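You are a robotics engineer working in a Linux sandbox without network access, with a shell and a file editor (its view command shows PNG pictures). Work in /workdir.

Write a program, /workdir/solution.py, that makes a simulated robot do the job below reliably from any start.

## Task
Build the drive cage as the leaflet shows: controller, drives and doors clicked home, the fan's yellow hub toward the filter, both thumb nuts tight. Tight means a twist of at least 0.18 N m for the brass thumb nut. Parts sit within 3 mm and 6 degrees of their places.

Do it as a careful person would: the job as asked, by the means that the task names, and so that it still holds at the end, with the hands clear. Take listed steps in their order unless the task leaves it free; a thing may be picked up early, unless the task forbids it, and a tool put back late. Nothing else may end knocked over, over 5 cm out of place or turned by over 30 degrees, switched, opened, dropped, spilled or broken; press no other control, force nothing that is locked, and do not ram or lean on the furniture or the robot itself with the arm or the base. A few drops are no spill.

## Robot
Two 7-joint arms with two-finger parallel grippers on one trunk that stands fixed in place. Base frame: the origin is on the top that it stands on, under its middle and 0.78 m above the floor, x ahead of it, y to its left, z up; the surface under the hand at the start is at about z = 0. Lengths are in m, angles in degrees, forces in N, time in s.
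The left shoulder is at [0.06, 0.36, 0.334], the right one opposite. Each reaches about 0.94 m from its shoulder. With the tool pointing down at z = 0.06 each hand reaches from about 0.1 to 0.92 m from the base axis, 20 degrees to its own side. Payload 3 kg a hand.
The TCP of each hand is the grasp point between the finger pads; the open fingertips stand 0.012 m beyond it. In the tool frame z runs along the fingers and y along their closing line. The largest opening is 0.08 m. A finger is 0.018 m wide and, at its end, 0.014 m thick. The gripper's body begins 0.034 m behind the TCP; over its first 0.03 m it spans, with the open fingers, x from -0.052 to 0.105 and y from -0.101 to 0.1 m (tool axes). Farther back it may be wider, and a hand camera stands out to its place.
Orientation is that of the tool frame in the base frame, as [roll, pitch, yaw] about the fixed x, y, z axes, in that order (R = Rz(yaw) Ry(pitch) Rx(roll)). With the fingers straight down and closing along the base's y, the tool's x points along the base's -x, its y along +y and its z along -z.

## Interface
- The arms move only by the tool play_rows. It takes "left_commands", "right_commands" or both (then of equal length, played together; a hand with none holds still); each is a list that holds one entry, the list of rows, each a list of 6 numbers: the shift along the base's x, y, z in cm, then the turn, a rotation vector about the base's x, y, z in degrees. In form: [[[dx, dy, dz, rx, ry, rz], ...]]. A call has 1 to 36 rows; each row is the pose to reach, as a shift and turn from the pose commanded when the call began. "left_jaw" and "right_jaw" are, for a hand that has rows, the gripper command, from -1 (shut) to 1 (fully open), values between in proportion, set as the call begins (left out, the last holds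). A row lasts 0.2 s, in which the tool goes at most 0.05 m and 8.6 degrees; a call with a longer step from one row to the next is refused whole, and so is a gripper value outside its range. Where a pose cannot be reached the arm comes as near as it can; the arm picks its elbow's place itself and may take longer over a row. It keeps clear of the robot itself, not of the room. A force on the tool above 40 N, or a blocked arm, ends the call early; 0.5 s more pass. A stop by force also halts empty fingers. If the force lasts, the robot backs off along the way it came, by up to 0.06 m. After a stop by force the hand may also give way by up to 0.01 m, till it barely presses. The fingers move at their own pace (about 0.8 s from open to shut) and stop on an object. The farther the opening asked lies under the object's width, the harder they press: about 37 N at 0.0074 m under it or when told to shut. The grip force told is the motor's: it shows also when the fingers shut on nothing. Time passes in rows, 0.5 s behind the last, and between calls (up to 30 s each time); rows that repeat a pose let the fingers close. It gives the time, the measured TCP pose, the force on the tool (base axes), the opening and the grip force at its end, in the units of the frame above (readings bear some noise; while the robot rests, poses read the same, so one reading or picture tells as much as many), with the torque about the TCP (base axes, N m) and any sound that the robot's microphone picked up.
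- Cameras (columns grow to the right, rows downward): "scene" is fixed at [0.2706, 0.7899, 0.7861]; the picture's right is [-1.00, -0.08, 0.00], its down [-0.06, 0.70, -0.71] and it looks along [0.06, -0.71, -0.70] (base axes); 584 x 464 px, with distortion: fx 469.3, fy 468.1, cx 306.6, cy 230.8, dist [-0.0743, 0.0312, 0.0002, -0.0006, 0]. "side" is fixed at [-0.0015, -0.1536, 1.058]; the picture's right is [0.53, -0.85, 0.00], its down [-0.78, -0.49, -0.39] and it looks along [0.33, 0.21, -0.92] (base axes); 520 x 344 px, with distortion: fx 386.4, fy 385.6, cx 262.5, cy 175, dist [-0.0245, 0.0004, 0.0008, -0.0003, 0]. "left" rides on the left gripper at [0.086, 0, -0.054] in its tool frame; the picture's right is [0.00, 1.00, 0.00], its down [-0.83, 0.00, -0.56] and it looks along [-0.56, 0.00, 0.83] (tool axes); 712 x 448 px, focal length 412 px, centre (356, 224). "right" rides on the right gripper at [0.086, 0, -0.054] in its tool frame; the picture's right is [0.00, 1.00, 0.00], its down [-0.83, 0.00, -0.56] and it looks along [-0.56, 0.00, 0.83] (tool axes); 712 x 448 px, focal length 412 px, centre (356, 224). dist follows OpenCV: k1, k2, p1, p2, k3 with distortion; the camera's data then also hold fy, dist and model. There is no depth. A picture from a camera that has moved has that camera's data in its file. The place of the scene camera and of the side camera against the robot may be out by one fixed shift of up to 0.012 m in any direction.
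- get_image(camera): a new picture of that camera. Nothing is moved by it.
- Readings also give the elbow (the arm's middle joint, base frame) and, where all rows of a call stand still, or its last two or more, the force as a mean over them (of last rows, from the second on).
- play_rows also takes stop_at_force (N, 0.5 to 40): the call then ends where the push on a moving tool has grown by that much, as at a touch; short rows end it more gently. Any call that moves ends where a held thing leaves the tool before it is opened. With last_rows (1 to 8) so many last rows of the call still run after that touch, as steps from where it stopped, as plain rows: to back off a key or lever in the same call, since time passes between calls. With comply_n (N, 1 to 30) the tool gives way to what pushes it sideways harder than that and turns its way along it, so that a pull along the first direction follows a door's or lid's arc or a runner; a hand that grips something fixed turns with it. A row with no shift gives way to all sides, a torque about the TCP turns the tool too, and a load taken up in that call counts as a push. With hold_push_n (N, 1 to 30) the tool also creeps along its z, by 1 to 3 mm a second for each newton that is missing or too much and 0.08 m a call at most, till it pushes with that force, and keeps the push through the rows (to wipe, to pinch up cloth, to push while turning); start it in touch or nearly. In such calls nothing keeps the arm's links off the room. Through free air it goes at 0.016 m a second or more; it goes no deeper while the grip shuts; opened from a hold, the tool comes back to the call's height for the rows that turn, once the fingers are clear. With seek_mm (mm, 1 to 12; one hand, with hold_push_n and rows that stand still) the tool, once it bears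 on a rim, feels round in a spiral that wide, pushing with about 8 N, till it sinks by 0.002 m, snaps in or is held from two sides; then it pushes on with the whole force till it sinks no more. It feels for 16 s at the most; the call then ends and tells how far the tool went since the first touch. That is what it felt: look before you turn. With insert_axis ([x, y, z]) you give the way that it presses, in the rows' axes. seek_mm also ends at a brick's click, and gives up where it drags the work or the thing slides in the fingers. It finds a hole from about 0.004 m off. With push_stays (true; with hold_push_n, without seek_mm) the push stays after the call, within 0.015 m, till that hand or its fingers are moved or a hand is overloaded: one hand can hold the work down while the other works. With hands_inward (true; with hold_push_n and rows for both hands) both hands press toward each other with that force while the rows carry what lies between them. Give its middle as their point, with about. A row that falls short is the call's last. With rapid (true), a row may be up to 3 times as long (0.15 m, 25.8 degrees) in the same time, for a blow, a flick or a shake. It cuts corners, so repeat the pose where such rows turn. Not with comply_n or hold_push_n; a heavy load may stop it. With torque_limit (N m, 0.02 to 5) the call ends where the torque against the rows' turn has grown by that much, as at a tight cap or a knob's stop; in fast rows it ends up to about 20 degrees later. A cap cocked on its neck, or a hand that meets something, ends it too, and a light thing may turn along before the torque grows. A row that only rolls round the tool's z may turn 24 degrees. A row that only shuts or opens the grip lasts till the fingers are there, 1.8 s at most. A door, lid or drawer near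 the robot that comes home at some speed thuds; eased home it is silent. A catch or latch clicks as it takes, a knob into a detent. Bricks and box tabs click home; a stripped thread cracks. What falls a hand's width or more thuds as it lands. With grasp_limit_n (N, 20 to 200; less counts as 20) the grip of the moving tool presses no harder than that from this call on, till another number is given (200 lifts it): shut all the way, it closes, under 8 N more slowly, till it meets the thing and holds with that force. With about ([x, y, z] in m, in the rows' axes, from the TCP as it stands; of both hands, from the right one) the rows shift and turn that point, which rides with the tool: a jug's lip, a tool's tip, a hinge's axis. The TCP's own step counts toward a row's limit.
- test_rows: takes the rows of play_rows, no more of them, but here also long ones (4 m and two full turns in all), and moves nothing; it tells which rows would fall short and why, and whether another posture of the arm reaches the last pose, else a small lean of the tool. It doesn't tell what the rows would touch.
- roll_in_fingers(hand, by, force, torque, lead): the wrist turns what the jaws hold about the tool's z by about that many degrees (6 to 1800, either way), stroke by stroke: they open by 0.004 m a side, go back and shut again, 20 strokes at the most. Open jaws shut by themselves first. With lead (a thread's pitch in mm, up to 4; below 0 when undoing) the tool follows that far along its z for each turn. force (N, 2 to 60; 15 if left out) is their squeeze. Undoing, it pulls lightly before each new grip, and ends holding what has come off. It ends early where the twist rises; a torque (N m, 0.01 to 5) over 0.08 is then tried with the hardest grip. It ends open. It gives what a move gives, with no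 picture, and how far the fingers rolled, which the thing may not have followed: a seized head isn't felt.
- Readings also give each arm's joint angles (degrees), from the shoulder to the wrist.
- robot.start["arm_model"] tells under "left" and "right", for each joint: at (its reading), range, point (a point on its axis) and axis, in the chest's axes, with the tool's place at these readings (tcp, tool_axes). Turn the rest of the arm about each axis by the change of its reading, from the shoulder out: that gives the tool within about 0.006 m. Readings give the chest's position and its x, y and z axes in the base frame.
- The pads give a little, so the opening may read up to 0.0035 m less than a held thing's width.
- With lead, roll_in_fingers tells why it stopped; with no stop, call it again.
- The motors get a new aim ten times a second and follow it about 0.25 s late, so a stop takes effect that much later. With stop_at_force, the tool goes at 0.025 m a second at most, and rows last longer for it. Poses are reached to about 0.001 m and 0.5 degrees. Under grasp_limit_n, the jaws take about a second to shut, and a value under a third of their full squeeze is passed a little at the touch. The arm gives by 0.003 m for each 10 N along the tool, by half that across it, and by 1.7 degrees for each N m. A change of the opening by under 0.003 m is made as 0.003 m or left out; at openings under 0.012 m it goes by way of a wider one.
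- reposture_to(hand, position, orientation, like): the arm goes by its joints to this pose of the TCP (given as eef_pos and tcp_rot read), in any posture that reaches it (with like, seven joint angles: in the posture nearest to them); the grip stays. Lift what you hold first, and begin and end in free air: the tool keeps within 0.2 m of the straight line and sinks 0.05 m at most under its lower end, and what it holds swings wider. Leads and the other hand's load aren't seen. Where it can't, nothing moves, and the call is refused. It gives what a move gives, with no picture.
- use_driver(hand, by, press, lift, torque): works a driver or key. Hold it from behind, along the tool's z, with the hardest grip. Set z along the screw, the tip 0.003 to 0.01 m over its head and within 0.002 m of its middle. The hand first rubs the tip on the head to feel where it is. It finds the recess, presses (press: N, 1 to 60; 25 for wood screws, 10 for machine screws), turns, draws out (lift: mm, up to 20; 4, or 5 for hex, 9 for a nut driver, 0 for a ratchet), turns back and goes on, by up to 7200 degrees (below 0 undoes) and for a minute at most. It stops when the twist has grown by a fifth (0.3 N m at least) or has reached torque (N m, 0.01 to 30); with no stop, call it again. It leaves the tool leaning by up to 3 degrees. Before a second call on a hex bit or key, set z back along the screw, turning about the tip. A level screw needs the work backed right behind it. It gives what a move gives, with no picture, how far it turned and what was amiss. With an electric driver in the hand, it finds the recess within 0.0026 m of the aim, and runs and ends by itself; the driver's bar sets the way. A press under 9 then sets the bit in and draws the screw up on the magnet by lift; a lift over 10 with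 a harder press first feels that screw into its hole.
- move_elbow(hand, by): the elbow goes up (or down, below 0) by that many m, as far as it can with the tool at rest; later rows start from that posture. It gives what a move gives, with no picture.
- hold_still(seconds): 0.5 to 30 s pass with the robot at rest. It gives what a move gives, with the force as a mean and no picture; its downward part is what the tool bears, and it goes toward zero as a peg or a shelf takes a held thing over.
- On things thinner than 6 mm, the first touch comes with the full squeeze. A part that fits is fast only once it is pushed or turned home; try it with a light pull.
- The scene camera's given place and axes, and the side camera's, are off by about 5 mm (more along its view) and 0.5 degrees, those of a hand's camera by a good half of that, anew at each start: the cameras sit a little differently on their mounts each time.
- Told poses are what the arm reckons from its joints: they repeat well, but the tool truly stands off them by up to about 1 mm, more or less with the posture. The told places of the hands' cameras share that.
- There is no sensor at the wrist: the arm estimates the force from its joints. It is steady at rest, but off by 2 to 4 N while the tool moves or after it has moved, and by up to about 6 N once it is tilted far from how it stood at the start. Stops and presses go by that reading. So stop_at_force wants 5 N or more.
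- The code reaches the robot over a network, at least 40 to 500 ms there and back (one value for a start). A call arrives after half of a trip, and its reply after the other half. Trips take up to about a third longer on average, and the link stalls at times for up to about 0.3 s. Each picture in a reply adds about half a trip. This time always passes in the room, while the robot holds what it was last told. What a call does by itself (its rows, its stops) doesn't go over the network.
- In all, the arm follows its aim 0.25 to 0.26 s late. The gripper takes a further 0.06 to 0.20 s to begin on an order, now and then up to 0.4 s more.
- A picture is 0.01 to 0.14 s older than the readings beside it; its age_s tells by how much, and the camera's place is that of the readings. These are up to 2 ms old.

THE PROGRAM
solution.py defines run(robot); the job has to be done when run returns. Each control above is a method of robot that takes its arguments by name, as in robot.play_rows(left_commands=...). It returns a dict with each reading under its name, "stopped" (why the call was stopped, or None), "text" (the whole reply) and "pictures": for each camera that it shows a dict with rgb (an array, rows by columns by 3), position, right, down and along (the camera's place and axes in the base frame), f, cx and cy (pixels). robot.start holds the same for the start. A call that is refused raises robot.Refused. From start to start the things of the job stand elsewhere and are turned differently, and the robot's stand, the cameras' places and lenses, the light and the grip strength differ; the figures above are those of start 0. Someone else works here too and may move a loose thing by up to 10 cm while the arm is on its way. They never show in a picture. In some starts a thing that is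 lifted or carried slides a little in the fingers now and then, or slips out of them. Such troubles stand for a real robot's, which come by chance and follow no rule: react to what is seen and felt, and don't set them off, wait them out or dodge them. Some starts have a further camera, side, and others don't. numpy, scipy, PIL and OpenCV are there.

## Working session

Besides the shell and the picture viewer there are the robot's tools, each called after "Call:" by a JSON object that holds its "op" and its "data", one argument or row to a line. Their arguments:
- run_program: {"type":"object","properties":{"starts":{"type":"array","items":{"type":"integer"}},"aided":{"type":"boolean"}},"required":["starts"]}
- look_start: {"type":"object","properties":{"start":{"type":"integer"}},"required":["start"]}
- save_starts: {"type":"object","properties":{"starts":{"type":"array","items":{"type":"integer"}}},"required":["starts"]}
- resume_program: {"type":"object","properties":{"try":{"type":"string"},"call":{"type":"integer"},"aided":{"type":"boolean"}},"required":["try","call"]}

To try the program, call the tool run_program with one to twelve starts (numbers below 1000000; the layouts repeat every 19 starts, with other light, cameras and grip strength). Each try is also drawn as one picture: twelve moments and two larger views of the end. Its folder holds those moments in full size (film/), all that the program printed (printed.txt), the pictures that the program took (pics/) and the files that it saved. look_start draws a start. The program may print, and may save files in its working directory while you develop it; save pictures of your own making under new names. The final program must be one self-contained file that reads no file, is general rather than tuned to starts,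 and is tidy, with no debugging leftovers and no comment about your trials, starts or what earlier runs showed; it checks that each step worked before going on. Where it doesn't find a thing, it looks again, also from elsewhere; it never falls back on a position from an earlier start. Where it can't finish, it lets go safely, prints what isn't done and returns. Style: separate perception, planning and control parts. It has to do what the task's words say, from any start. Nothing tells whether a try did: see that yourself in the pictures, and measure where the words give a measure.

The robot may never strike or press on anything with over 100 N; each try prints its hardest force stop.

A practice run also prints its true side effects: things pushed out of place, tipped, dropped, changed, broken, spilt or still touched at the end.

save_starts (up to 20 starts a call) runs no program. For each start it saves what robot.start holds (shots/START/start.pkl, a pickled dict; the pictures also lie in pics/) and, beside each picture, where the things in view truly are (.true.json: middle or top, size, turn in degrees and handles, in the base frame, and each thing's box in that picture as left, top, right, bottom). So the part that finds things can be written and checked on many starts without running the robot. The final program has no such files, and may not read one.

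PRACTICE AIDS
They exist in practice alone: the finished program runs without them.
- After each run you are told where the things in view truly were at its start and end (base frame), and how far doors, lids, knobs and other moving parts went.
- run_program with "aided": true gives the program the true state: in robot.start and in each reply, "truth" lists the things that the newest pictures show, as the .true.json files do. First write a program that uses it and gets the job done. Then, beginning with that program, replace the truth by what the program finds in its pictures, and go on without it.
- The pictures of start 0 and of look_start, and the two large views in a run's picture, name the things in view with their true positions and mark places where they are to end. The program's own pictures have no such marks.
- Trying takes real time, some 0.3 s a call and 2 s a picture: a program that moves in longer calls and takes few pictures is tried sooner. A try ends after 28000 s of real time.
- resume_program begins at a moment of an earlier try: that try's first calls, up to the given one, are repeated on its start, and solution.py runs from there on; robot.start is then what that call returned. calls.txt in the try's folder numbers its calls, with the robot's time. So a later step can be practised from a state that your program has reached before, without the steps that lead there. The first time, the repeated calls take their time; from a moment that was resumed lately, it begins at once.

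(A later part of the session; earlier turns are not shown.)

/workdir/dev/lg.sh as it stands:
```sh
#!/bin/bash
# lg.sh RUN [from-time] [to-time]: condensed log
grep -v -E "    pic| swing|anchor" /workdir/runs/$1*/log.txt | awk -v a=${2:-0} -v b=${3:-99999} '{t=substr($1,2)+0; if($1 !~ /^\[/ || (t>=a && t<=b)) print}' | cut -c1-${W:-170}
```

Call:
{"op": "run_program", "data": {
  "starts": [3,4,7,8,9,10],
  "aided": true
}}

```text
start 3: the program ran to its end; ended at 461 s after 86 calls; force stops 0; side effects: none; picture: runs/032_start3/film.png
truly, at the start (base frame, m): cage fan middle [0.281, -0.347, 0.043], turned -86.0 degrees; dust filter middle [0.35, 0.294, 0.072], turned -55.0 degrees; lock bar middle [0.41, -0.305, 0.019], turned -90.0 degrees; slim drive middle [0.441, 0.167, 0.058], turned -55.0 degrees; slim drive middle [0.423, 0.191, 0.058], turned -55.0 degrees; slim drive middle [0.406, 0.216, 0.058], turned -55.0 degrees; slim drive middle [0.388, 0.24, 0.058], turned -55.0 degrees; bay door middle [0.481, -0.281, 0.011], turned 97.0 degrees; bay door middle [0.138, -0.066, 0.011], turned 7.0 degrees; bay door middle [0.174, -0.249, 0.013], turned 130.0 degrees; bay door middle [0.065, -0.09, 0.011], turned -131.0 degrees; brass thumb nut middle [0.228, -0.436, 0.007], turned 76.0 degrees; brass thumb nut middle [0.485, -0.228, 0.007], turned 30.0 degrees; controller board middle [0.371, 0.264, 0.063], turned -55.0 degrees; drive cage leaflet middle [0.657, 0.051, 0.133], turned -94.0 degrees; lock bar rest middle [0.39, -0.305, 0.008], turned -90.0 degrees
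truly, at the end (base frame, m): cage fan middle [0.281, -0.347, 0.043], turned -86.0 degrees; dust filter middle [0.35, 0.294, 0.072], turned -54.0 degrees; lock bar middle [0.41, -0.305, 0.019], turned -90.0 degrees; slim drive middle [0.441, 0.167, 0.058], turned -54.0 degrees; slim drive middle [0.423, 0.191, 0.058], turned -54.0 degrees; slim drive middle [0.406, 0.216, 0.058], turned -54.0 degrees; slim drive middle [0.388, 0.24, 0.058], turned -54.0 degrees; bay door middle [0.481, -0.281, 0.011], turned 97.0 degrees; bay door middle [0.138, -0.066, 0.011], turned 7.0 degrees; bay door middle [0.174, -0.249, 0.013], turned 130.0 degrees; bay door middle [0.065, -0.09, 0.011], turned -131.0 degrees; brass thumb nut middle [0.228, -0.436, 0.007], turned 76.0 degrees; brass thumb nut middle [0.485, -0.228, 0.007], turned 30.0 degrees; controller board middle [0.545, 0.374, 0.004], turned -3.0 degrees; lock bar rest middle [0.39, -0.305, 0.008], turned -90.0 degrees
controller: it can't be made out in the fingers
controller: no hand can take a controller
controller: no hand can take a controller
controller: no hand can take a controller
controller: no hand can take a controller
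controller: no hand can take a controller
controller: no hand can take a controller
controller: no hand can take a controller
controller: no hand can take a controller
controller: no hand can take a controller
Stopped: the controller doesn't go into its place
Not done: controller, drive, drive, drive, drive, fan, filter, door, door, door, door, bar, nut, nut
real time 1037 s, robot 461 s, 25 pictures

start 4: the program ran to its end; ended at 2486 s after 785 calls; force stops 1, the hardest at 40 N; side effects: none; picture: runs/032_start4/film.png
truly, at the start (base frame, m): cage fan middle [0.28, -0.354, 0.043], turned -89.0 degrees; dust filter middle [0.337, 0.36, 0.072], turned -54.0 degrees; lock bar middle [0.432, -0.286, 0.019], turned -102.0 degrees; slim drive middle [0.429, 0.234, 0.058], turned -54.0 degrees; slim drive middle [0.412, 0.259, 0.058], turned -54.0 degrees; slim drive middle [0.394, 0.283, 0.058], turned -54.0 degrees; slim drive middle [0.376, 0.307, 0.058], turned -54.0 degrees; bay door middle [0.157, -0.14, 0.011], turned -51.0 degrees; bay door middle [0.163, 0.016, 0.011], turned 57.0 degrees; bay door middle [0.428, -0.037, 0.011], turned 109.0 degrees; bay door middle [0.408, -0.11, 0.011], turned -75.0 degrees; brass thumb nut middle [0.369, -0.32, 0.015], turned -160.0 degrees; brass thumb nut middle [0.198, -0.067, 0.007], turned 72.0 degrees; controller board middle [0.359, 0.331, 0.063], turned -54.0 degrees; drive cage leaflet middle [0.604, -0.077, 0.133], turned -93.0 degrees; drive rest middle [0.383, 0.297, 0.014], turned -54.0 degrees
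truly, at the end (base frame, m): cage fan middle [0.29, -0.022, 0.097], turned -90.0 degrees; dust filter middle [0.29, -0.05, 0.084], turned -90.0 degrees; lock bar middle [0.312, 0.03, 0.139], turned -90.0 degrees; slim drive middle [0.29, 0.056, 0.07], turned -90.0 degrees; slim drive middle [0.29, 0.08, 0.07], turned -90.0 degrees; slim drive middle [0.29, 0.032, 0.07], turned -90.0 degrees; slim drive middle [0.29, 0.008, 0.07], turned -90.0 degrees; bay door middle [0.29, 0.008, 0.136], turned -90.0 degrees; bay door middle [0.29, 0.056, 0.136], turned -90.0 degrees; bay door middle [0.29, 0.032, 0.136], turned -90.0 degrees; bay door middle [0.29, 0.08, 0.136], turned -90.0 degrees; brass thumb nut middle [0.312, 0.13, 0.15], turned -136.0 degrees; brass thumb nut middle [0.312, -0.07, 0.15], turned -25.0 degrees; controller board middle [0.29, 0.103, 0.075], turned -90.0 degrees; drive rest middle [0.383, 0.297, 0.014], turned -54.0 degrees; lock bar rest middle [0.413, -0.282, 0.008], turned -102.0 degrees
door: the left arm didn't get there: stopped (left hand): the held thing left the tool; the commanded pose is now the measured one
nut: it doesn't go home
nut: it doesn't go home
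nut: it doesn't go home
The drive cage is built.
real time 1216 s, robot 2485 s, 192 pictures

start 7: the program ran to its end; ended at 453 s after 92 calls; force stops 0; side effects: none; picture: runs/032_start7/film.png
truly, at the start (base frame, m): cage fan middle [0.325, -0.326, 0.043], turned -91.0 degrees; dust filter middle [0.214, 0.383, 0.072], turned -63.0 degrees; lock bar middle [0.455, -0.228, 0.019], turned -90.0 degrees; slim drive middle [0.285, 0.244, 0.058], turned -63.0 degrees; slim drive middle [0.272, 0.27, 0.058], turned -63.0 degrees; slim drive middle [0.258, 0.297, 0.058], turned -63.0 degrees; slim drive middle [0.244, 0.324, 0.058], turned -63.0 degrees; bay door middle [0.503, 0.038, 0.011], turned -157.0 degrees; bay door middle [0.202, -0.297, 0.011], turned 20.0 degrees; bay door middle [0.304, -0.395, 0.011], turned -110.0 degrees; bay door middle [0.22, 0.03, 0.011], turned -72.0 degrees; brass thumb nut middle [0.439, -0.069, 0.007], turned -95.0 degrees; brass thumb nut middle [0.515, -0.156, 0.007], turned 71.0 degrees; controller board middle [0.231, 0.35, 0.063], turned -63.0 degrees; drive cage leaflet middle [0.669, 0.11, 0.133], turned -89.0 degrees; lock bar rest middle [0.435, -0.228, 0.008], turned -90.0 degrees
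truly, at the end (base frame, m): cage fan middle [0.325, -0.326, 0.043], turned -91.0 degrees; dust filter middle [0.214, 0.383, 0.072], turned -63.0 degrees; lock bar middle [0.455, -0.228, 0.019], turned -90.0 degrees; slim drive middle [0.285, 0.244, 0.058], turned -63.0 degrees; slim drive middle [0.272, 0.27, 0.058], turned -63.0 degrees; slim drive middle [0.258, 0.297, 0.058], turned -63.0 degrees; slim drive middle [0.244, 0.324, 0.058], turned -63.0 degrees; bay door middle [0.503, 0.038, 0.011], turned -157.0 degrees; bay door middle [0.202, -0.297, 0.011], turned 20.0 degrees; bay door middle [0.304, -0.395, 0.011], turned -110.0 degrees; bay door middle [0.22, 0.03, 0.011], turned -72.0 degrees; brass thumb nut middle [0.439, -0.069, 0.007], turned -95.0 degrees; brass thumb nut middle [0.515, -0.156, 0.007], turned 71.0 degrees; controller board middle [0.475, 0.22, 0.004], turned -63.0 degrees
controller: it isn't where it was
controller: no hand can take a controller
controller: no hand can take a controller
controller: no hand can take a controller
controller: no hand can take a controller
controller: no hand can take a controller
controller: no hand can take a controller
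controller: no hand can take a controller
controller: no hand can take a controller
controller: no hand can take a controller
Stopped: the controller doesn't go into its place
Not done: controller, drive, drive, drive, drive, fan, filter, door, door, door, door, bar, nut, nut
real time 952 s, robot 453 s, 25 pictures

start 8: the program ran to its end; ended at 1568 s after 670 calls; force stops 1, the hardest at 40 N; side effects: none; picture: runs/032_start8/film.png
truly, at the start (base frame, m): cage fan middle [0.381, -0.322, 0.043], turned -85.0 degrees; dust filter middle [0.453, 0.406, 0.072], turned -109.0 degrees; lock bar middle [0.532, -0.25, 0.019], turned -88.0 degrees; slim drive middle [0.402, 0.259, 0.058], turned -109.0 degrees; slim drive middle [0.412, 0.287, 0.058], turned -109.0 degrees; slim drive middle [0.421, 0.315, 0.058], turned -109.0 degrees; slim drive middle [0.431, 0.344, 0.058], turned -109.0 degrees; bay door middle [0.194, -0.066, 0.011], turned -165.0 degrees; bay door middle [0.476, -0.339, 0.019], turned -171.0 degrees; bay door middle [0.506, -0.084, 0.011], turned 107.0 degrees; bay door middle [0.392, -0.43, 0.011], turned -137.0 degrees; brass thumb nut middle [0.437, 0.02, 0.007], turned -26.0 degrees; brass thumb nut middle [0.465, -0.255, 0.01], turned -121.0 degrees; controller board middle [0.441, 0.372, 0.063], turned -109.0 degrees; drive cage leaflet middle [0.69, 0.091, 0.133], turned -85.0 degrees; lock bar rest middle [0.512, -0.251, 0.008], turned -88.0 degrees
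truly, at the end (base frame, m): cage fan middle [0.34, -0.022, 0.097], turned -90.0 degrees; dust filter middle [0.34, -0.05, 0.084], turned -90.0 degrees; lock bar middle [0.362, 0.031, 0.139], turned 90.0 degrees; slim drive middle [0.34, 0.056, 0.07], turned -90.0 degrees; slim drive middle [0.34, 0.08, 0.07], turned -90.0 degrees; slim drive middle [0.34, 0.008, 0.07], turned -90.0 degrees; slim drive middle [0.34, 0.032, 0.07], turned -90.0 degrees; bay door middle [0.34, 0.032, 0.136], turned -90.0 degrees; bay door middle [0.34, 0.08, 0.136], turned -90.0 degrees; bay door middle [0.34, 0.008, 0.136], turned -90.0 degrees; bay door middle [0.34, 0.056, 0.136], turned -90.0 degrees; brass thumb nut middle [0.362, 0.13, 0.15], turned -78.0 degrees; brass thumb nut middle [0.362, -0.07, 0.15], turned -167.0 degrees; controller board middle [0.34, 0.103, 0.075], turned -90.0 degrees; drive rest middle [0.427, 0.333, 0.014], turned -109.0 degrees
nut: it isn't where it was
nut: the right arm was stopped: stopped in row 4 (right hand): the held thing left the tool; the commanded pose is now the measured one
The drive cage is built.
real time 881 s, robot 1568 s, 176 pictures

start 9: the program ran to its end; ended at 2308 s after 904 calls; force stops 0; side effects: none; picture: runs/032_start9/film.png
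truly, at the start (base frame, m): cage fan middle [0.231, -0.291, 0.043], turned -87.0 degrees; dust filter middle [0.361, 0.409, 0.072], turned -98.0 degrees; lock bar middle [0.36, -0.205, 0.019], turned -90.0 degrees; slim drive middle [0.338, 0.255, 0.058], turned -98.0 degrees; slim drive middle [0.343, 0.285, 0.058], turned -98.0 degrees; slim drive middle [0.347, 0.314, 0.058], turned -98.0 degrees; slim drive middle [0.351, 0.344, 0.058], turned -98.0 degrees; bay door middle [0.134, -0.098, 0.011], turned 0.0 degrees; bay door middle [0.388, 0.1, 0.011], turned 51.0 degrees; bay door middle [0.433, -0.225, 0.011], turned 87.0 degrees; bay door middle [0.131, -0.023, 0.011], turned -60.0 degrees; brass thumb nut middle [0.464, -0.175, 0.007], turned 111.0 degrees; brass thumb nut middle [0.397, -0.028, 0.007], turned 98.0 degrees; controller board middle [0.356, 0.373, 0.063], turned -98.0 degrees; drive cage leaflet middle [0.557, 0.077, 0.133], turned -93.0 degrees; lock bar rest middle [0.34, -0.205, 0.008], turned -90.0 degrees
truly, at the end (base frame, m): cage fan middle [0.24, 0.029, 0.097], turned -90.0 degrees; dust filter middle [0.24, 0.001, 0.084], turned -90.0 degrees; lock bar middle [0.262, 0.08, 0.139], turned -90.0 degrees; slim drive middle [0.24, 0.13, 0.07], turned -90.0 degrees; slim drive middle [0.24, 0.058, 0.07], turned -90.0 degrees; slim drive middle [0.24, 0.106, 0.07], turned -90.0 degrees; slim drive middle [0.24, 0.082, 0.07], turned -90.0 degrees; bay door middle [0.24, 0.082, 0.136], turned -90.0 degrees; bay door middle [0.24, 0.058, 0.136], turned -90.0 degrees; bay door middle [0.24, 0.13, 0.136], turned -90.0 degrees; bay door middle [0.24, 0.106, 0.136], turned -90.0 degrees; brass thumb nut middle [0.464, -0.175, 0.007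], turned 111.0 degrees; brass thumb nut middle [0.262, 0.18, 0.15], turned 117.0 degrees; controller board middle [0.24, 0.153, 0.075], turned -90.0 degrees; lock bar rest middle [0.34, -0.205, 0.008], turned -90.0 degrees; bay door rest middle [0.227, -0.213, 0.01], turned -87.0 degrees
drive: it isn't where it was
door: it isn't where it was
door: it caught on the way in
door: it caught on the way in
nut: it doesn't go home
nut: it doesn't go home
nut: it doesn't go home
nut: it doesn't go home
nut: the right arm fell short
nut: the right arm fell short
nut: the right arm fell short
nut: the right arm fell short
nut: the right arm fell short
nut: the right arm fell short
nut: the right arm fell short
nut: the right arm fell short
nut: the right arm fell short
nut: the right arm fell short
Stopped: the nut doesn't go into its place
Not done: nut
Clearing up: the right arm fell short
Clearing up: the right arm fell short
Clearing up: the right arm fell short
real time 1207 s, robot 2308 s, 209 pictures

start 10: the program ran to its end; ended at 2525 s after 795 calls; force stops 0; side effects: none; picture: runs/032_start10/film.png
truly, at the start (base frame, m): cage fan middle [0.324, -0.346, 0.043], turned -92.0 degrees; dust filter middle [0.441, 0.38, 0.072], turned -125.0 degrees; lock bar middle [0.459, -0.248, 0.019], turned -90.0 degrees; slim drive middle [0.351, 0.252, 0.058], turned -125.0 degrees; slim drive middle [0.368, 0.277, 0.058], turned -125.0 degrees; slim drive middle [0.385, 0.301, 0.058], turned -125.0 degrees; slim drive middle [0.403, 0.326, 0.058], turned -125.0 degrees; bay door middle [0.447, -0.008, 0.011], turned 20.0 degrees; bay door middle [0.532, -0.2, 0.011], turned 1.0 degrees; bay door middle [0.517, -0.049, 0.011],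 turned 137.0 degrees; bay door middle [0.194, -0.264, 0.011], turned 107.0 degrees; brass thumb nut middle [0.618, -0.27, 0.007], turned 29.0 degrees; brass thumb nut middle [0.599, -0.188, 0.007], turned 36.0 degrees; controller board middle [0.42, 0.35, 0.063], turned -125.0 degrees; drive cage leaflet middle [0.677, 0.165, 0.133], turned -92.0 degrees; lock bar rest middle [0.439, -0.248, 0.008], turned -90.0 degrees
truly, at the end (base frame, m): cage fan middle [0.34, -0.022, 0.097], turned -90.0 degrees; dust filter middle [0.34, -0.051, 0.084], turned -90.0 degrees; lock bar middle [0.362, 0.03, 0.139], turned -90.0 degrees; slim drive middle [0.34, 0.056, 0.07], turned -90.0 degrees; slim drive middle [0.34, 0.08, 0.07], turned -90.0 degrees; slim drive middle [0.34, 0.032, 0.07], turned -90.0 degrees; slim drive middle [0.34, 0.008, 0.07], turned -90.0 degrees; bay door middle [0.34, 0.056, 0.136], turned -90.0 degrees; bay door middle [0.34, 0.08, 0.136], turned -90.0 degrees; bay door middle [0.34, 0.032, 0.136], turned -90.0 degrees; bay door middle [0.34, 0.008, 0.136], turned -90.0 degrees; brass thumb nut middle [0.362, -0.07, 0.15], turned 25.0 degrees; brass thumb nut middle [0.362, 0.13, 0.15], turned 10.0 degrees; controller board middle [0.34, 0.102, 0.075], turned -90.0 degrees; drive rest middle [0.396, 0.316, 0.014], turned -125.0 degrees; bay door rest middle [0.327, -0.268, 0.01], turned -92.0 degrees
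nut: it doesn't go home
nut: it doesn't go home
nut: it doesn't go home
nut: it doesn't go home
nut: it doesn't go home
The drive cage is built.
real time 1221 s, robot 2525 s, 200 pictures
```

```bash
cd /workdir && W=200 dev/lg.sh 032_start3 | tail -70
```

```text
[61 148]     leaflet 0.69 <655.3 51.2 0.1|-0.0 0.0 -94.3> 
[61 148]     bar 0.98 <409.9 -305.6 19.0|-0.0 -0.1 89.9> err [-0.1 -0.6  0. ] yaw -90.0 tilt 0
[61 148]     door 0.99 <173.9 -249.5 13.8|-0.7 35.0 129.7> err [-0.1 -0.5  0.8] yaw 130.0 tilt 35
[61 148]     door 0.98 <65.0 -90.1 11.1|106.9 -89.9 -59.3> err [-0.  -0.1  0.1] yaw -131.0 tilt 90
[61 148]     door 0.87 <481.4 -281.0 11.1|-169.8 -89.8 84.5> err [0.4 0.  0.1] yaw 97.0 tilt 90
[61 148]     door 0.89 <137.9 -66.3 11.0|-116.9 -89.9 -58.3> err [-0.1 -0.3  0. ] yaw 7.0 tilt 90
[61 148]     controller 0.74 <371.9 262.3 63.0|-0.4 -0.7 -54.4> err [ 0.9 -1.7  0. ] yaw -55.0 tilt 1
[61 148]     filter 0.77 <350.2 293.8 72.0|0.1 0.3 -54.8> err [ 0.2 -0.2 -0. ] yaw -55.0 tilt 0
[61 148]     drive 0.75 <388.6 240.4 58.0|0.2 0.2 -54.5> err [0.6 0.4 0. ] yaw -55.0 tilt 0
[61 148]     drive 0.77 <406.0 215.9 58.0|0.2 0.0 -54.5> err [ 0.  -0.1  0. ] yaw -55.0 tilt 0
[61 148]     drive 0.73 <440.8 166.9 58.1|0.1 0.2 -54.9> err [-0.2 -0.1  0.1] yaw -55.0 tilt 0
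[61 148]     drive 0.70 <423.5 191.4 58.0|0.2 -0.0 -54.7> err [0.5 0.4 0. ] yaw -55.0 tilt 0
[61 148]     fan 0.84 <280.9 -345.9 43.2|-0.2 3.3 -86.1> err [-0.1  1.1  0.2] yaw -86.0 tilt 0
[61 148]     nut 1.00 <227.5 -436.0 6.5|0.0 0.0 5.2> err [-0.5  0.  -0.5] yaw 76.0 tilt 0
[61 148]     nut 0.93 <485.3 -228.4 6.5|0.2 0.1 -7.7> err [ 0.3 -0.4 -0.5] yaw 30.0 tilt 0
[61 149]     cage 0.47 <289.8 -20.3 -0.5|-0.0 -0.0 -90.0> 
[61 149]     leaflet 0.69 <655.3 51.2 0.1|-0.0 0.0 -94.3> 
[61 149]     bar 0.98 <409.9 -305.6 19.0|-0.0 -0.1 89.9> err [-0.1 -0.6  0. ] yaw -90.0 tilt 0
[61 149]     door 0.99 <173.9 -249.5 13.8|-0.7 35.0 129.7> err [-0.1 -0.5  0.8] yaw 130.0 tilt 35
[61 149]     door 0.98 <65.0 -90.1 11.1|106.9 -89.9 -59.3> err [-0.  -0.1  0.1] yaw -131.0 tilt 90
[61 149]     door 0.87 <481.4 -281.0 11.1|-169.8 -89.8 84.5> err [0.4 0.  0.1] yaw 97.0 tilt 90
[61 149]     door 0.89 <137.9 -66.3 11.0|-116.9 -89.9 -58.3> err [-0.1 -0.3  0. ] yaw 7.0 tilt 90
[61 149]     controller 0.74 <371.9 262.3 63.0|-0.4 -0.7 -54.4> err [ 0.9 -1.7  0. ] yaw -55.0 tilt 1
[61 149]     filter 0.77 <350.2 293.8 72.0|0.1 0.3 -54.8> err [ 0.2 -0.2 -0. ] yaw -55.0 tilt 0
[61 149]     drive 0.75 <388.6 240.4 58.0|0.2 0.2 -54.5> err [0.6 0.4 0. ] yaw -55.0 tilt 0
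[61 149]     drive 0.77 <406.0 215.9 58.0|0.2 0.0 -54.5> err [ 0.  -0.1  0. ] yaw -55.0 tilt 0
[61 149]     drive 0.73 <440.8 166.9 58.1|0.1 0.2 -54.9> err [-0.2 -0.1  0.1] yaw -55.0 tilt 0
[61 149]     drive 0.70 <423.5 191.4 58.0|0.2 -0.0 -54.7> err [0.5 0.4 0. ] yaw -55.0 tilt 0
[61 149]     fan 0.84 <280.9 -345.9 43.2|-0.2 3.3 -86.1> err [-0.1  1.1  0.2] yaw -86.0 tilt 0
[61 149]     nut 1.00 <227.5 -436.0 6.5|0.0 0.0 5.2> err [-0.5  0.  -0.5] yaw 76.0 tilt 0
[61 149]     nut 0.93 <485.3 -228.4 6.5|0.2 0.1 -7.7> err [ 0.3 -0.4 -0.5] yaw 30.0 tilt 0
[61 149]     drive rest 0.90 <395.3 230.5 -1.3|0.0 -0.0 -54.6> 
[61 149]     fan rest 0.96 <275.7 -269.9 -0.9|-0.0 0.1 -86.1> 
[61 149]     bar rest 0.92 <390.0 -305.1 -0.9|-0.0 0.0 -90.0> 
[61 149] === fill controller -72.80
[97 156] facing controller 819 48
[97 156] pick controller left <371.9 262.3 63.0|-0.4 -0.7 -54.4> hold <0.0 7.0 46.0|180.0 12.0 90.0> 0.02
[102 158] track controller 0.84 126 <-2.2 0.7 0.3|0.3 1.4 0.2>
[102 158]       truth controller err [0.2 0.6 0.3] yaw -55.0 tilt 1
[106 160] track controller 0.64 196 <1.1 -0.5 -0.3|0.1 -0.8 -0.3>
[106 160]       truth controller err [ 0.5 -0.6  0. ] yaw -55.0 tilt 1
[112 162]  grip 7.40 8.00 [1.6 0.  1.8]
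[125 167]  observer <291.8 -119.2 326.6|-179.9 20.7 -90.1>
[125 171]  held 0.40 126 <1.4 11.8 -6.0|22.9 -1.2 0.4>
[125 171] TROUBLE it can't be made out in the fingers
[125 171] === fill controller -72.80
[136 174] put away <510.0 335.0 14.2|180.0 0.0 180.0>
[139 176]    ! play_rows stopped in row 13 (left hand): FORCE (line)  [ 1.4 -2.1  1. ] [ 1.  1. -2.]
[148 180] facing controller 1003 199
[148 180] found controller 0.56 <544.1 373.4 4.6|175.0 88.5 -1.1>
[148 180] track controller 0.68 326 <0.6 -0.0 -1.1|-0.0 -1.4 -0.1>
[156 182] facing controller 655 258
[161 184] facing controller 1257 119
[161 278] TROUBLE no hand can take a controller
[161 278] === fill controller -72.80
[195 391] TROUBLE no hand can take a controller
[195 391] === fill controller -72.80
[227 496] TROUBLE no hand can take a controller
[227 496] === fill controller -72.80
[260 618] TROUBLE no hand can take a controller
[260 618] === fill controller -72.80
[293 710] TROUBLE no hand can take a controller
[293 710] === fill controller -72.80
[326 791] TROUBLE no hand can take a controller
[326 791] === fill controller -72.80
[358 874] TROUBLE no hand can take a controller
[358 874] === fill controller -72.80
[391 948] TROUBLE no hand can take a controller
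[391 948] === fill controller -72.80
[424 1030] TROUBLE no hand can take a controller
```

```bash
cd /workdir && cat src/k_job.py
```

```text
# --- The job.

SURVEY = ((0.36, 0.37, 5), (0.17, 0.13, -15), (0.36, 0.12, 0), (0.56, 0.15, 18))  # x, y to the arm's side, pitch
SEARCH_ORDER = ("bar", "door", "controller", "filter", "drive", "fan", "nut")  # the easiest to tell first
TOUCH, PUSHES = 12.0, (20.0, 27.0, 33.0)  # newtons: a stop at a touch, and pushes that click a part home
ATTEMPTS = 10
SEATED = 0.0022  # a part that is seen less than this over its seat is in it


class Surveyor:
    """Points the hand cameras at the table to find the parts."""

    def __init__(self, scene, vision, planner, motion):
        self.scene, self.vision, self.planner, self.motion = scene, vision, planner, motion

    def snap(self, arm):
        picture = self.motion.snap(arm)
        if arm.hand in self.vision.greys:
            picture.balance(self.vision.greys[arm.hand])
        return picture

    def look(self, target, views, arms=None, without=()):
        """A list with the picture from the first view that an empty hand can take; empty if there is none."""
        for arm in arms or sorted(self.motion.arms, key=lambda a: -a.side * target[1]):
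            ways = self.planner.viewings(arm, np.array(target), views, self.scene.solid_room(without))
            if not arm.load and self.motion.reach_any(ways):
                return [self.snap(arm)]
        return []

    def survey(self, needed):
        """Finds the cage and the parts, and calibrates the cameras."""
        scene, vision, pictures = self.scene, self.vision, []
        for arm in self.motion.arms:
            own = [picture for x, y, pitch in SURVEY for picture in self.look(
                (x, y * arm.side, 0), [(d, yaw, pitch) for yaw, d in grid((0, 20, -20), (0.5, 0.55))], [arm])]
            vision.learn_camera(arm.hand, arm.mount, own)
            pictures += own
        scans = vision.scans(pictures)
        for kind in ("cage", "leaflet"):
            vision.discover(scans, kind, 1)
        if not scene.of_kind("cage"):
            self.search("cage", (0.35, 0.0))
        scene.extent = table_extent(scans, scene.cage.pose[:2, 3], scene.extent)
        log("extent", np.array(scene.extent))  #D
        middle = carry(scene.cage.pose, (0, 0, 0.1))
        around = [picture for arm, yaw in grid(self.motion.arms, (-75, 0, 75, 150)) for picture in self.look(
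            middle, [(d, arm.side * yaw + more, 20) for more, d in grid((0, -15, 15), (0.3, 0.35))], [arm], [scene.cage])]
        vision.calibrate(around)
        pictures += around
        scans = vision.scans(pictures)
        for kind in SEARCH_ORDER:
            vision.discover(scans, kind, needed.count(kind))
        scene.surveyed = True
        del scans
        for thing in scene.parts():
            vision.polish(thing, pictures)
        log_scene(self)  #D
        for thing in sorted(scene.parts(), key=lambda t: t.merit):
            if thing.merit < 0.55:
                self.inspect(thing)
        for kind in SEARCH_ORDER:
            for _ in range(needed.count(kind) - len(scene.of_kind(kind))):
                likely = scene.of_kind(kind) or scene.of_kind("drive" if kind in ("controller", "filter") else "bar")
                self.search(kind, (likely or [scene.cage])[0].pose[:2, 3])
        vision.find_rests(pictures)
        log_scene(self)  #D

    def close_views(self, target, without, distances=(0.28, 0.36)):
        """Pictures of a point from two sides."""
        return [picture for yaws in ((-40, -70, -10, -100), (40, 70, 100, 10)) for picture in self.look(
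            target, [(d, yaw, pitch) for pitch, d, yaw in itertools.product((25, 10, -10), distances, yaws)], without=without)]

    def inspect(self, thing):
        """Looks closely at a loose thing. Where it isn't there, it is struck from the scene."""
        pictures = self.close_views(carry(thing.pose, thing.shape.centre), [thing])
        if pictures and not self.vision.track(thing, pictures):
            self.scene.things.remove(thing)
        return thing in self.scene.things

    def settle_facing(self, thing):
        """Looks at a plate's face to tell which way it is turned."""
        target, normal = carry(thing.pose, thing.shape.centre), heading(thing.pose)
        for side in (180, 0):
            pictures = self.look(target, [(d, (normal + side + more + 180) % 360 - 180, pitch) for pitch, more, d in
                                          itertools.product((35, 22), (0, 25, -25, 45, -45), (0.26, 0.34))], without=[thing])
            if pictures and self.vision.faces_right_way(thing, pictures):
                thing.facing_known = True
                return
        raise Trouble(f"can't tell which way the {thing.kind} faces")

    def cage_views(self, place):
        """Yields growing lists of pictures of a place: from where the hands are, then from more sides."""
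        pictures = [self.snap(arm) for arm in self.motion.arms if not arm.load]
        yield pictures
        target = carry(self.scene.cage.pose, [*place.pose[:2, 3], RIM * MM])
        for yaws in ((-60, -90, -30), (60, 90, 30), (0, 180)):
            pictures = pictures + self.look(target, [(d, yaw, pitch) for pitch, d, yaw in itertools.product(
                (25, 10), (0.24, 0.3), yaws)], without=self.scene.things)
            yield pictures[-3:]

    def height_over_seat(self, thing):
        """How far over its seat a part is seen. Where it isn't seen in its place at all, it counts as lost."""
        for pictures in self.cage_views(thing.place):
            rise = self.vision.rise_in_place(thing, pictures)
            if rise is not None:
                log_truth(thing)  #D
                return rise
        self.scene.lose(thing)
        raise Trouble("it isn't in its place")

    def find_again(self, lost, places):
        """Finds a lost part: in a free place that it may have fallen into, or else on the table."""
        cage = self.scene.cage
        for place in places:
            seat = Thing(lost.kind, cage.pose @ place.pose)
            if (place.kind == lost.kind != "nut" and not self.scene.occupant(place)
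                    and np.linalg.norm((seat.pose - lost.pose)[:2, 3]) < 0.04):
                seat.place = place
                if any(self.vision.rise_in_place(seat, pictures) is not None
                       for pictures in itertools.islice(self.cage_views(place), 2)):
                    self.scene.things.append(seat)
                    break
        else:
            found = self.search(lost.kind, lost.pose[:2, 3])
            if gap_between(found.pose, lost.pose)[0] < 0.005:
                found.tries, found.set_down, found.hard_to_see = lost.tries, lost.set_down, True
        self.scene.lost.remove(lost)

    def search_views(self, near):
        """Yields lists of pictures of the table, from a point outward."""
        yield self.close_views((*near, 0.02), self.scene.things, (0.36, 0.44))
        (low, far), (right, left) = self.scene.extent
        spots = grid(np.linspace(max(low, 0.08), far - 0.2, 3), np.linspace(right + 0.12, left - 0.12, 4))
        for yaws, spot in grid(((0, 30, -30), (90, -90, 60, -60)), sorted(spots, key=lambda s: np.linalg.norm(s - near))):
            yield self.look((*spot, 0.0), [(d, yaw, pitch) for pitch, d, yaw in itertools.product(
                (5, 25, -15), (0.4, 0.5), yaws)], without=self.scene.things)

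    def search(self, kind, near):
        """Looks over the table until one more thing of a kind is found."""
        for pictures in filter(None, self.search_views(np.array(near))):
            for thing in self.vision.discover(self.vision.scans(pictures), kind, 1):
                log("found", kind, thing.merit, thing.pose)  #D
                if kind == "cage" or len(pictures) > 1 and self.vision.track(thing, pictures) or self.inspect(thing):
                    return thing
        raise Trouble(f"the {kind} can't be found")


class Handler:
    """Picks parts up and sets them down."""

    def __init__(self, scene, vision, planner, motion, surveyor):
        self.scene, self.vision, self.planner, self.motion, self.surveyor = scene, vision, planner, motion, surveyor
        self.last_arm = None

    def pick(self, thing, grasp, way):
        """Takes a part, following it in the hand's pictures. Returns early where it has to be planned anew."""
        arm, motion, planned = way.arm, self.motion, thing.pose
        log("pick", thing.kind, arm.hand, thing.pose, "hold", grasp.hold, grasp.opening)  #D
        thing.tries.append((arm, grasp))
        motion.set_fingers(arm, grasp.opening)
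        motion.reach(way)
        pictures, away = [], unit((way.poses[0] - way.poses[1])[:3, 3])
        trusted, thing.hard_to_see = thing.hard_to_see, False
        for back in (0.055, 0.015):
            pictures.append(self.surveyor.snap(arm))
            if not (self.vision.track(thing, pictures) or self.vision.track(thing, pictures[-1:]) or trusted):
                self.scene.lose(thing)
                raise Trouble("it isn't where it was")
            log_truth(thing)  #D
            grasp = self.planner.grasp_again(arm, thing, grasp, planned)
            if grasp is None:
                return motion.rise(arm)
            if not motion.move(arm, shift(*away * back) @ thing.pose @ grasp.hold, step=0.02, opening=grasp.opening,
                               guard=TOUCH + 3):
                raise Trouble("the hand met something")
        if not motion.move(arm, thing.pose @ grasp.hold, step=0.005, guard=TOUCH):
            raise Trouble("the fingers met something")
        motion.move(arm, arm.aim, opening=0.0)
        log(" grip", arm.gap / MM, grasp.width / MM, arm.force)  #D
        if not grasp.fits(arm.gap):
            motion.move(arm, arm.aim, opening=grasp.opening)
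            raise Trouble("the fingers didn't close on it")
        thing.pose = swivelled(thing.pose, grasp.skew, arm.tool[:3, 3])
        arm.take(thing, grasp)
        self.last_arm = arm
        if not motion.move(arm, shift(z=0.025) @ arm.aim, step=0.005, guard=TOUCH + 6):
            self.release(arm)
            raise Trouble("it doesn't come up freely")
        thing.tries = []
        motion.move(arm, raised(arm.aim, arm.gear()), step=0.03)

    def measure(self, arm, observer=None, anew=True):
        """Finds out how the held part sits in the fingers; unless `anew`, that is nearly known. Returns how well the
        pictures bear it out."""
        thing = arm.load
        pictures = [self.surveyor.snap(a) for a in (arm, observer) if a]
        sights = [self.vision.anchored(p, [thing]) if observer else self.vision.sight(p, [thing]) for p in pictures]
        fit = self.vision.held_pose(thing, arm.tool, sights, anew)
        log(" held", fit.support, fit.count, inverse(thing.pose) @ fit.pose)  #D
        if fit.support < 0.45 * anew or not arm.holds_well():
            thing.doubts += 1
            raise Trouble("it can't be made out in the fingers")
        thing.pose = fit.pose
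        arm.take(thing, arm.grasp)
        log_truth(thing)  #D
        return fit.support

    def set_down(self, arm, place):
        """Lays the held part on the table, so that it can be taken in a better way."""
        thing, motion = arm.load, self.motion
        if not arm.grasp.rough:
            self.measure(arm)
        plan = next(filter(None, (self.planner.setting_down(arm, thing, arm.grasp, place, aim) for aim in AIMS)), None)
        if plan is None:
            return self.put_away(arm)
        pose, way = plan
        log("set down", pose)  #D
        motion.reach(way)
        if not motion.move(arm, shift(z=0.015) @ way.poses[1], step=0.02, guard=TOUCH):
            thing.doubts += 1
            raise Trouble("it met something on the way down")
        motion.move(arm, way.poses[1], step=0.005, guard=TOUCH)
        self.release(arm)
        thing.pose, thing.set_down = pose, True
        motion.move(arm, way.poses[2], step=0.02)

    def put_away(self, arm):
        """Lowers what the fingers hold, however it sits in them, until it touches the table, and lets go."""
        thing, motion = arm.load, self.motion
        way = motion.reach_any(self.planner.lowerings(arm, thing))
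        if way is None:
            raise Trouble("there is no room to set it down")
        log("put away", way.poses[1])  #D
        motion.move(arm, way.poses[1], step=0.005, guard=TOUCH)
        arm.load = arm.grasp = None
        self.scene.lose(thing)
        motion.move(arm, arm.aim, opening=min(0.08, arm.gap + 0.03))
        motion.move(arm, way.poses[0], step=0.02)

    def release(self, arm):
        opening = arm.grasp.released()
        if not arm.holds_well():
            raise Trouble("it has slid in the fingers")
        arm.load = arm.grasp = None
        self.motion.move(arm, arm.aim, opening=opening)

    def recover(self):
        """Notes what has left the fingers, brings both hands up into free air, and gets rid of a doubtful hold."""
        for arm in self.motion.arms:
            if arm.load and arm.gap < EMPTY_GAP:
                self.scene.lose(arm.load)
                arm.load = arm.grasp = None
            if not arm.load and arm.gap > arm.opening + 2 * MM:
                self.motion.move(arm, arm.aim, opening=arm.gap + RELEASE)
            self.motion.rise(arm)
        for arm in self.motion.arms:
            if arm.load and (arm.load.doubts > 1 or not arm.holds_well()):
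                self.put_away(arm)


class Job:
    """Takes the parts to their places one after the other."""

    def __init__(self, robot):
        self.scene, self.arms = Scene(), [Arm(hand, robot.start) for hand in HANDS]
        self.vision, self.planner = Vision(self.scene), Planner(self.scene, self.arms)
        self.motion = Motion(robot, self.arms, self.planner)
        self.surveyor = Surveyor(self.scene, self.vision, self.planner, self.motion)
        self.handler = Handler(self.scene, self.vision, self.planner, self.motion, self.surveyor)
        self.places, self.done, self.clicks_before = leaflet_places(), 0, 0

    def build(self):
        if not self.scene.surveyed:
            self.surveyor.survey([place.kind for place in self.places])
        for place in self.places[self.done:]:
            self.fill(place)
            self.done += 1

    def fill(self, place):
        """Gets a part into a place and home, trying anew after each trouble."""
        for attempt in range(ATTEMPTS):
            try:
                log("=== fill", place.kind, place.pose[0, 3] / MM)  #D
                if attempt:
                    self.handler.recover()
                for _ in range(12):
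                    if self.scene.occupant(place):
                        return self.seat(self.scene.occupant(place))
                    self.advance(place)
                raise Trouble("no hand gets a good hold of it")
            except Trouble as trouble:
                log("TROUBLE", trouble)  #D
                print(f"{place.kind}: {trouble}")
        raise Trouble(f"the {place.kind} doesn't go into its place")

    def advance(self, place):
        """Takes the next step toward filling a place."""
        arm = next((arm for arm in self.arms if arm.load), None)
        loose = [thing for thing in self.scene.of_kind(place.kind) if thing.place is None]
        if arm and not arm.grasp.rough and self.planner.placing(arm, place.kind, arm.grasp, place):
            self.insert(arm, place)
        elif arm:
            self.handler.set_down(arm, place)
        elif self.scene.lost:
            self.surveyor.find_again(self.scene.lost[0], self.places[self.done:])
        elif place.kind in ("controller", "fan") and not loose[0].facing_known:
            self.surveyor.settle_facing(loose[0])
        else:
            self.handler.pick(*self.planner.next_pick(loose, place, self.handler.last_arm))

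    def insert(self, arm, place):
        """Lines the held part up over its place, lowers it into the cage and lets go."""
        thing, motion, handler = arm.load, self.motion, self.handler
        motion.reach(way := self.planner.placing(arm, place.kind, arm.grasp, place))
        view = motion.reach_any(self.planner.observings(way, place), may_disturb=False)
        observer = view and view.arm
        log(" observer", observer and observer.tool)  #D
        seated = self.scene.cage.pose @ place.pose @ way.symmetry
        hover = shift(z=place.entry + HOVER) @ seated
        handler.measure(arm, observer)
        way = self.planner.placing(arm, place.kind, arm.grasp, place, [way.symmetry])
        if way is None:
            return
        if not motion.move(arm, way.poses[0], guard=TOUCH + 6) or not motion.move(arm, way.poses[1], step=0.015, guard=TOUCH):
            thing.doubts += 1
            raise Trouble("it met something over the cage")
        for _ in range(3):
            if handler.measure(arm, observer, anew=False) < 0.5:
                handler.measure(arm, observer)
            miss = np.linalg.norm(carry(thing.pose, thing.shape.corners) - carry(hover, thing.shape.corners), axis=1).max()
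            log(" miss", miss / MM, inverse(hover) @ thing.pose)  #D
            rise = self.planner.lowest_rise(arm, arm.grasp, place, seated)
            if rise is None or miss > 0.02:
                return motion.rise(arm)
            motion.move(arm, hover @ arm.grasp.hold, step=0.012, guard=TOUCH)
            if miss < 2.5 * MM:
                break
        self.clicks_before = motion.clicks
        self.lower(arm, place, seated, rise)
        if place.kind == "nut":
            return self.start_nut(arm, place)
        handler.release(arm)
        thing.pose, thing.place = seated, place
        motion.move(arm, shift(z=0.02) @ arm.aim, step=0.01)
        motion.move(arm, raised(arm.aim, arm.gear()))

    def lower(self, arm, place, seated, rise):
        """Lowers the held part into its place, to a height over its seat. Once in its mouth it gets a firmer push."""
        for push in (TOUCH, PUSHES[0]):
            self.motion.move(arm, shift(z=rise + (MM if place.clicks else 0)) @ seated @ arm.grasp.hold, step=0.005, guard=push)
            height = arm.load.pose[2, 3] - seated[2, 3]
            log(" lowered", height / MM, rise / MM, arm.force)  #D
            if height < rise + 3 * MM:
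                return
            if height > place.entry - 0.7 * MM:
                break
            self.motion.move(arm, shift(z=2 * MM) @ arm.aim)
        arm.load.doubts += 1
        raise Trouble("it caught on the way in")

    def seat(self, thing):
        """Gets a part that is in its place all the way home; one that won't go there is to be taken out again."""
        place = thing.place
        for attempt in range(4):
            rise = self.surveyor.height_over_seat(thing)
            clicked = self.motion.clicks > self.clicks_before or attempt > 1
            if rise < SEATED and (clicked or not place.clicks) and (thing.kind != "nut" or thing.tight):
                return
            if thing.kind == "nut":
                self.tighten(thing, rise)
            elif attempt < 3 and self.press(thing, rise) and rise < SEATED:
                return
        if thing.kind != "nut":
            thing.pose, thing.place = shift(z=rise) @ thing.pose, None
        raise Trouble("it doesn't go home")

    def press(self, thing, rise):
        """Presses on a part with the shut fingertips. Returns whether it clicked."""
        motion = self.motion
        way = self.planner.pressing(thing, rise, self.handler.last_arm)
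        if way is None:
            raise Trouble("no hand can press it")
        arm, (above, touch, home) = way.arm, way.poses
        motion.reach(way)
        motion.set_fingers(arm, 0.0)
        motion.move(arm, shift(z=0.006) @ touch, step=0.01, guard=TOUCH)
        for push in PUSHES if thing.place.clicks else (TOUCH,):
            if motion.clicks == self.clicks_before or not thing.place.clicks:
                motion.move(arm, shift(z=-0.016) @ home, step=0.001, guard=push)
                log(" pressed", push, (arm.tool[2, 3] - home[2, 3]) / MM, arm.force, motion.clicks - self.clicks_before)  #D
                motion.move(arm, shift(z=0.005) @ arm.aim)
        motion.move(arm, shift(z=0.02) @ touch, step=0.02)
        motion.move(arm, above)
        return motion.clicks > self.clicks_before

    def start_nut(self, arm, place):
        """Turns the held nut onto the thread of its stud."""
        thing, motion = arm.load, self.motion
        if not arm.holds_well():
            raise Trouble("it has left the fingers")
        arm.load = arm.grasp = None
        thing.pose, thing.place = self.scene.cage.pose @ place.pose, place
        motion.screw(arm, 540)
        motion.move(arm, shift(z=0.03) @ arm.aim, step=0.01, opening=NUT_OPENING)
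        motion.move(arm, raised(arm.aim, arm.gear()))

    def tighten(self, thing, rise):
        """Runs a started nut down until its twist rises, and makes sure that it rises again on a new grip."""
        motion = self.motion
        way = self.planner.screwing(thing, rise, self.handler.last_arm)
        if way is None:
            raise Trouble("no hand can turn it")
        arm = way.arm
        motion.reach(way)
        motion.set_fingers(arm, NUT_OPENING)
        if not motion.move(arm, way.poses[1], step=0.01, guard=TOUCH):
            raise Trouble("the fingers met something")
        for turns in np.diff(np.r_[np.arange(0, rise / MM / NUT_LEAD + 1.4, 2.5), rise / MM / NUT_LEAD + 1.5]):
            thing.tight = thing.tight or motion.screw(arm, 360 * turns) and motion.screw(arm, 90)
        log_nut(self, arm, thing)  #D
        motion.move(arm, arm.aim, opening=NUT_OPENING)
        motion.move(arm, shift(z=0.03) @ arm.aim, step=0.01)
        motion.move(arm, raised(arm.aim, arm.gear()))

    def finish(self):
        """Sets down what is still held, and takes both hands clear."""
        for _ in range(3):
            try:
                self.handler.recover()
                for arm in self.arms:
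                    if arm.load:
                        self.handler.put_away(arm)
                for arm in self.arms:
                    self.motion.park(arm)
                return
            except Trouble as trouble:
                print(f"Clearing up: {trouble}")


def run(robot):
    job = Job(robot)
    log_begin(job, robot)  #D
    try:
        job.build()
        print("The drive cage is built.")
    except Trouble as trouble:
        print(f"Stopped: {trouble}")
        print("Not done:", ", ".join(place.kind for place in job.places[job.done:]))
    job.finish()
```

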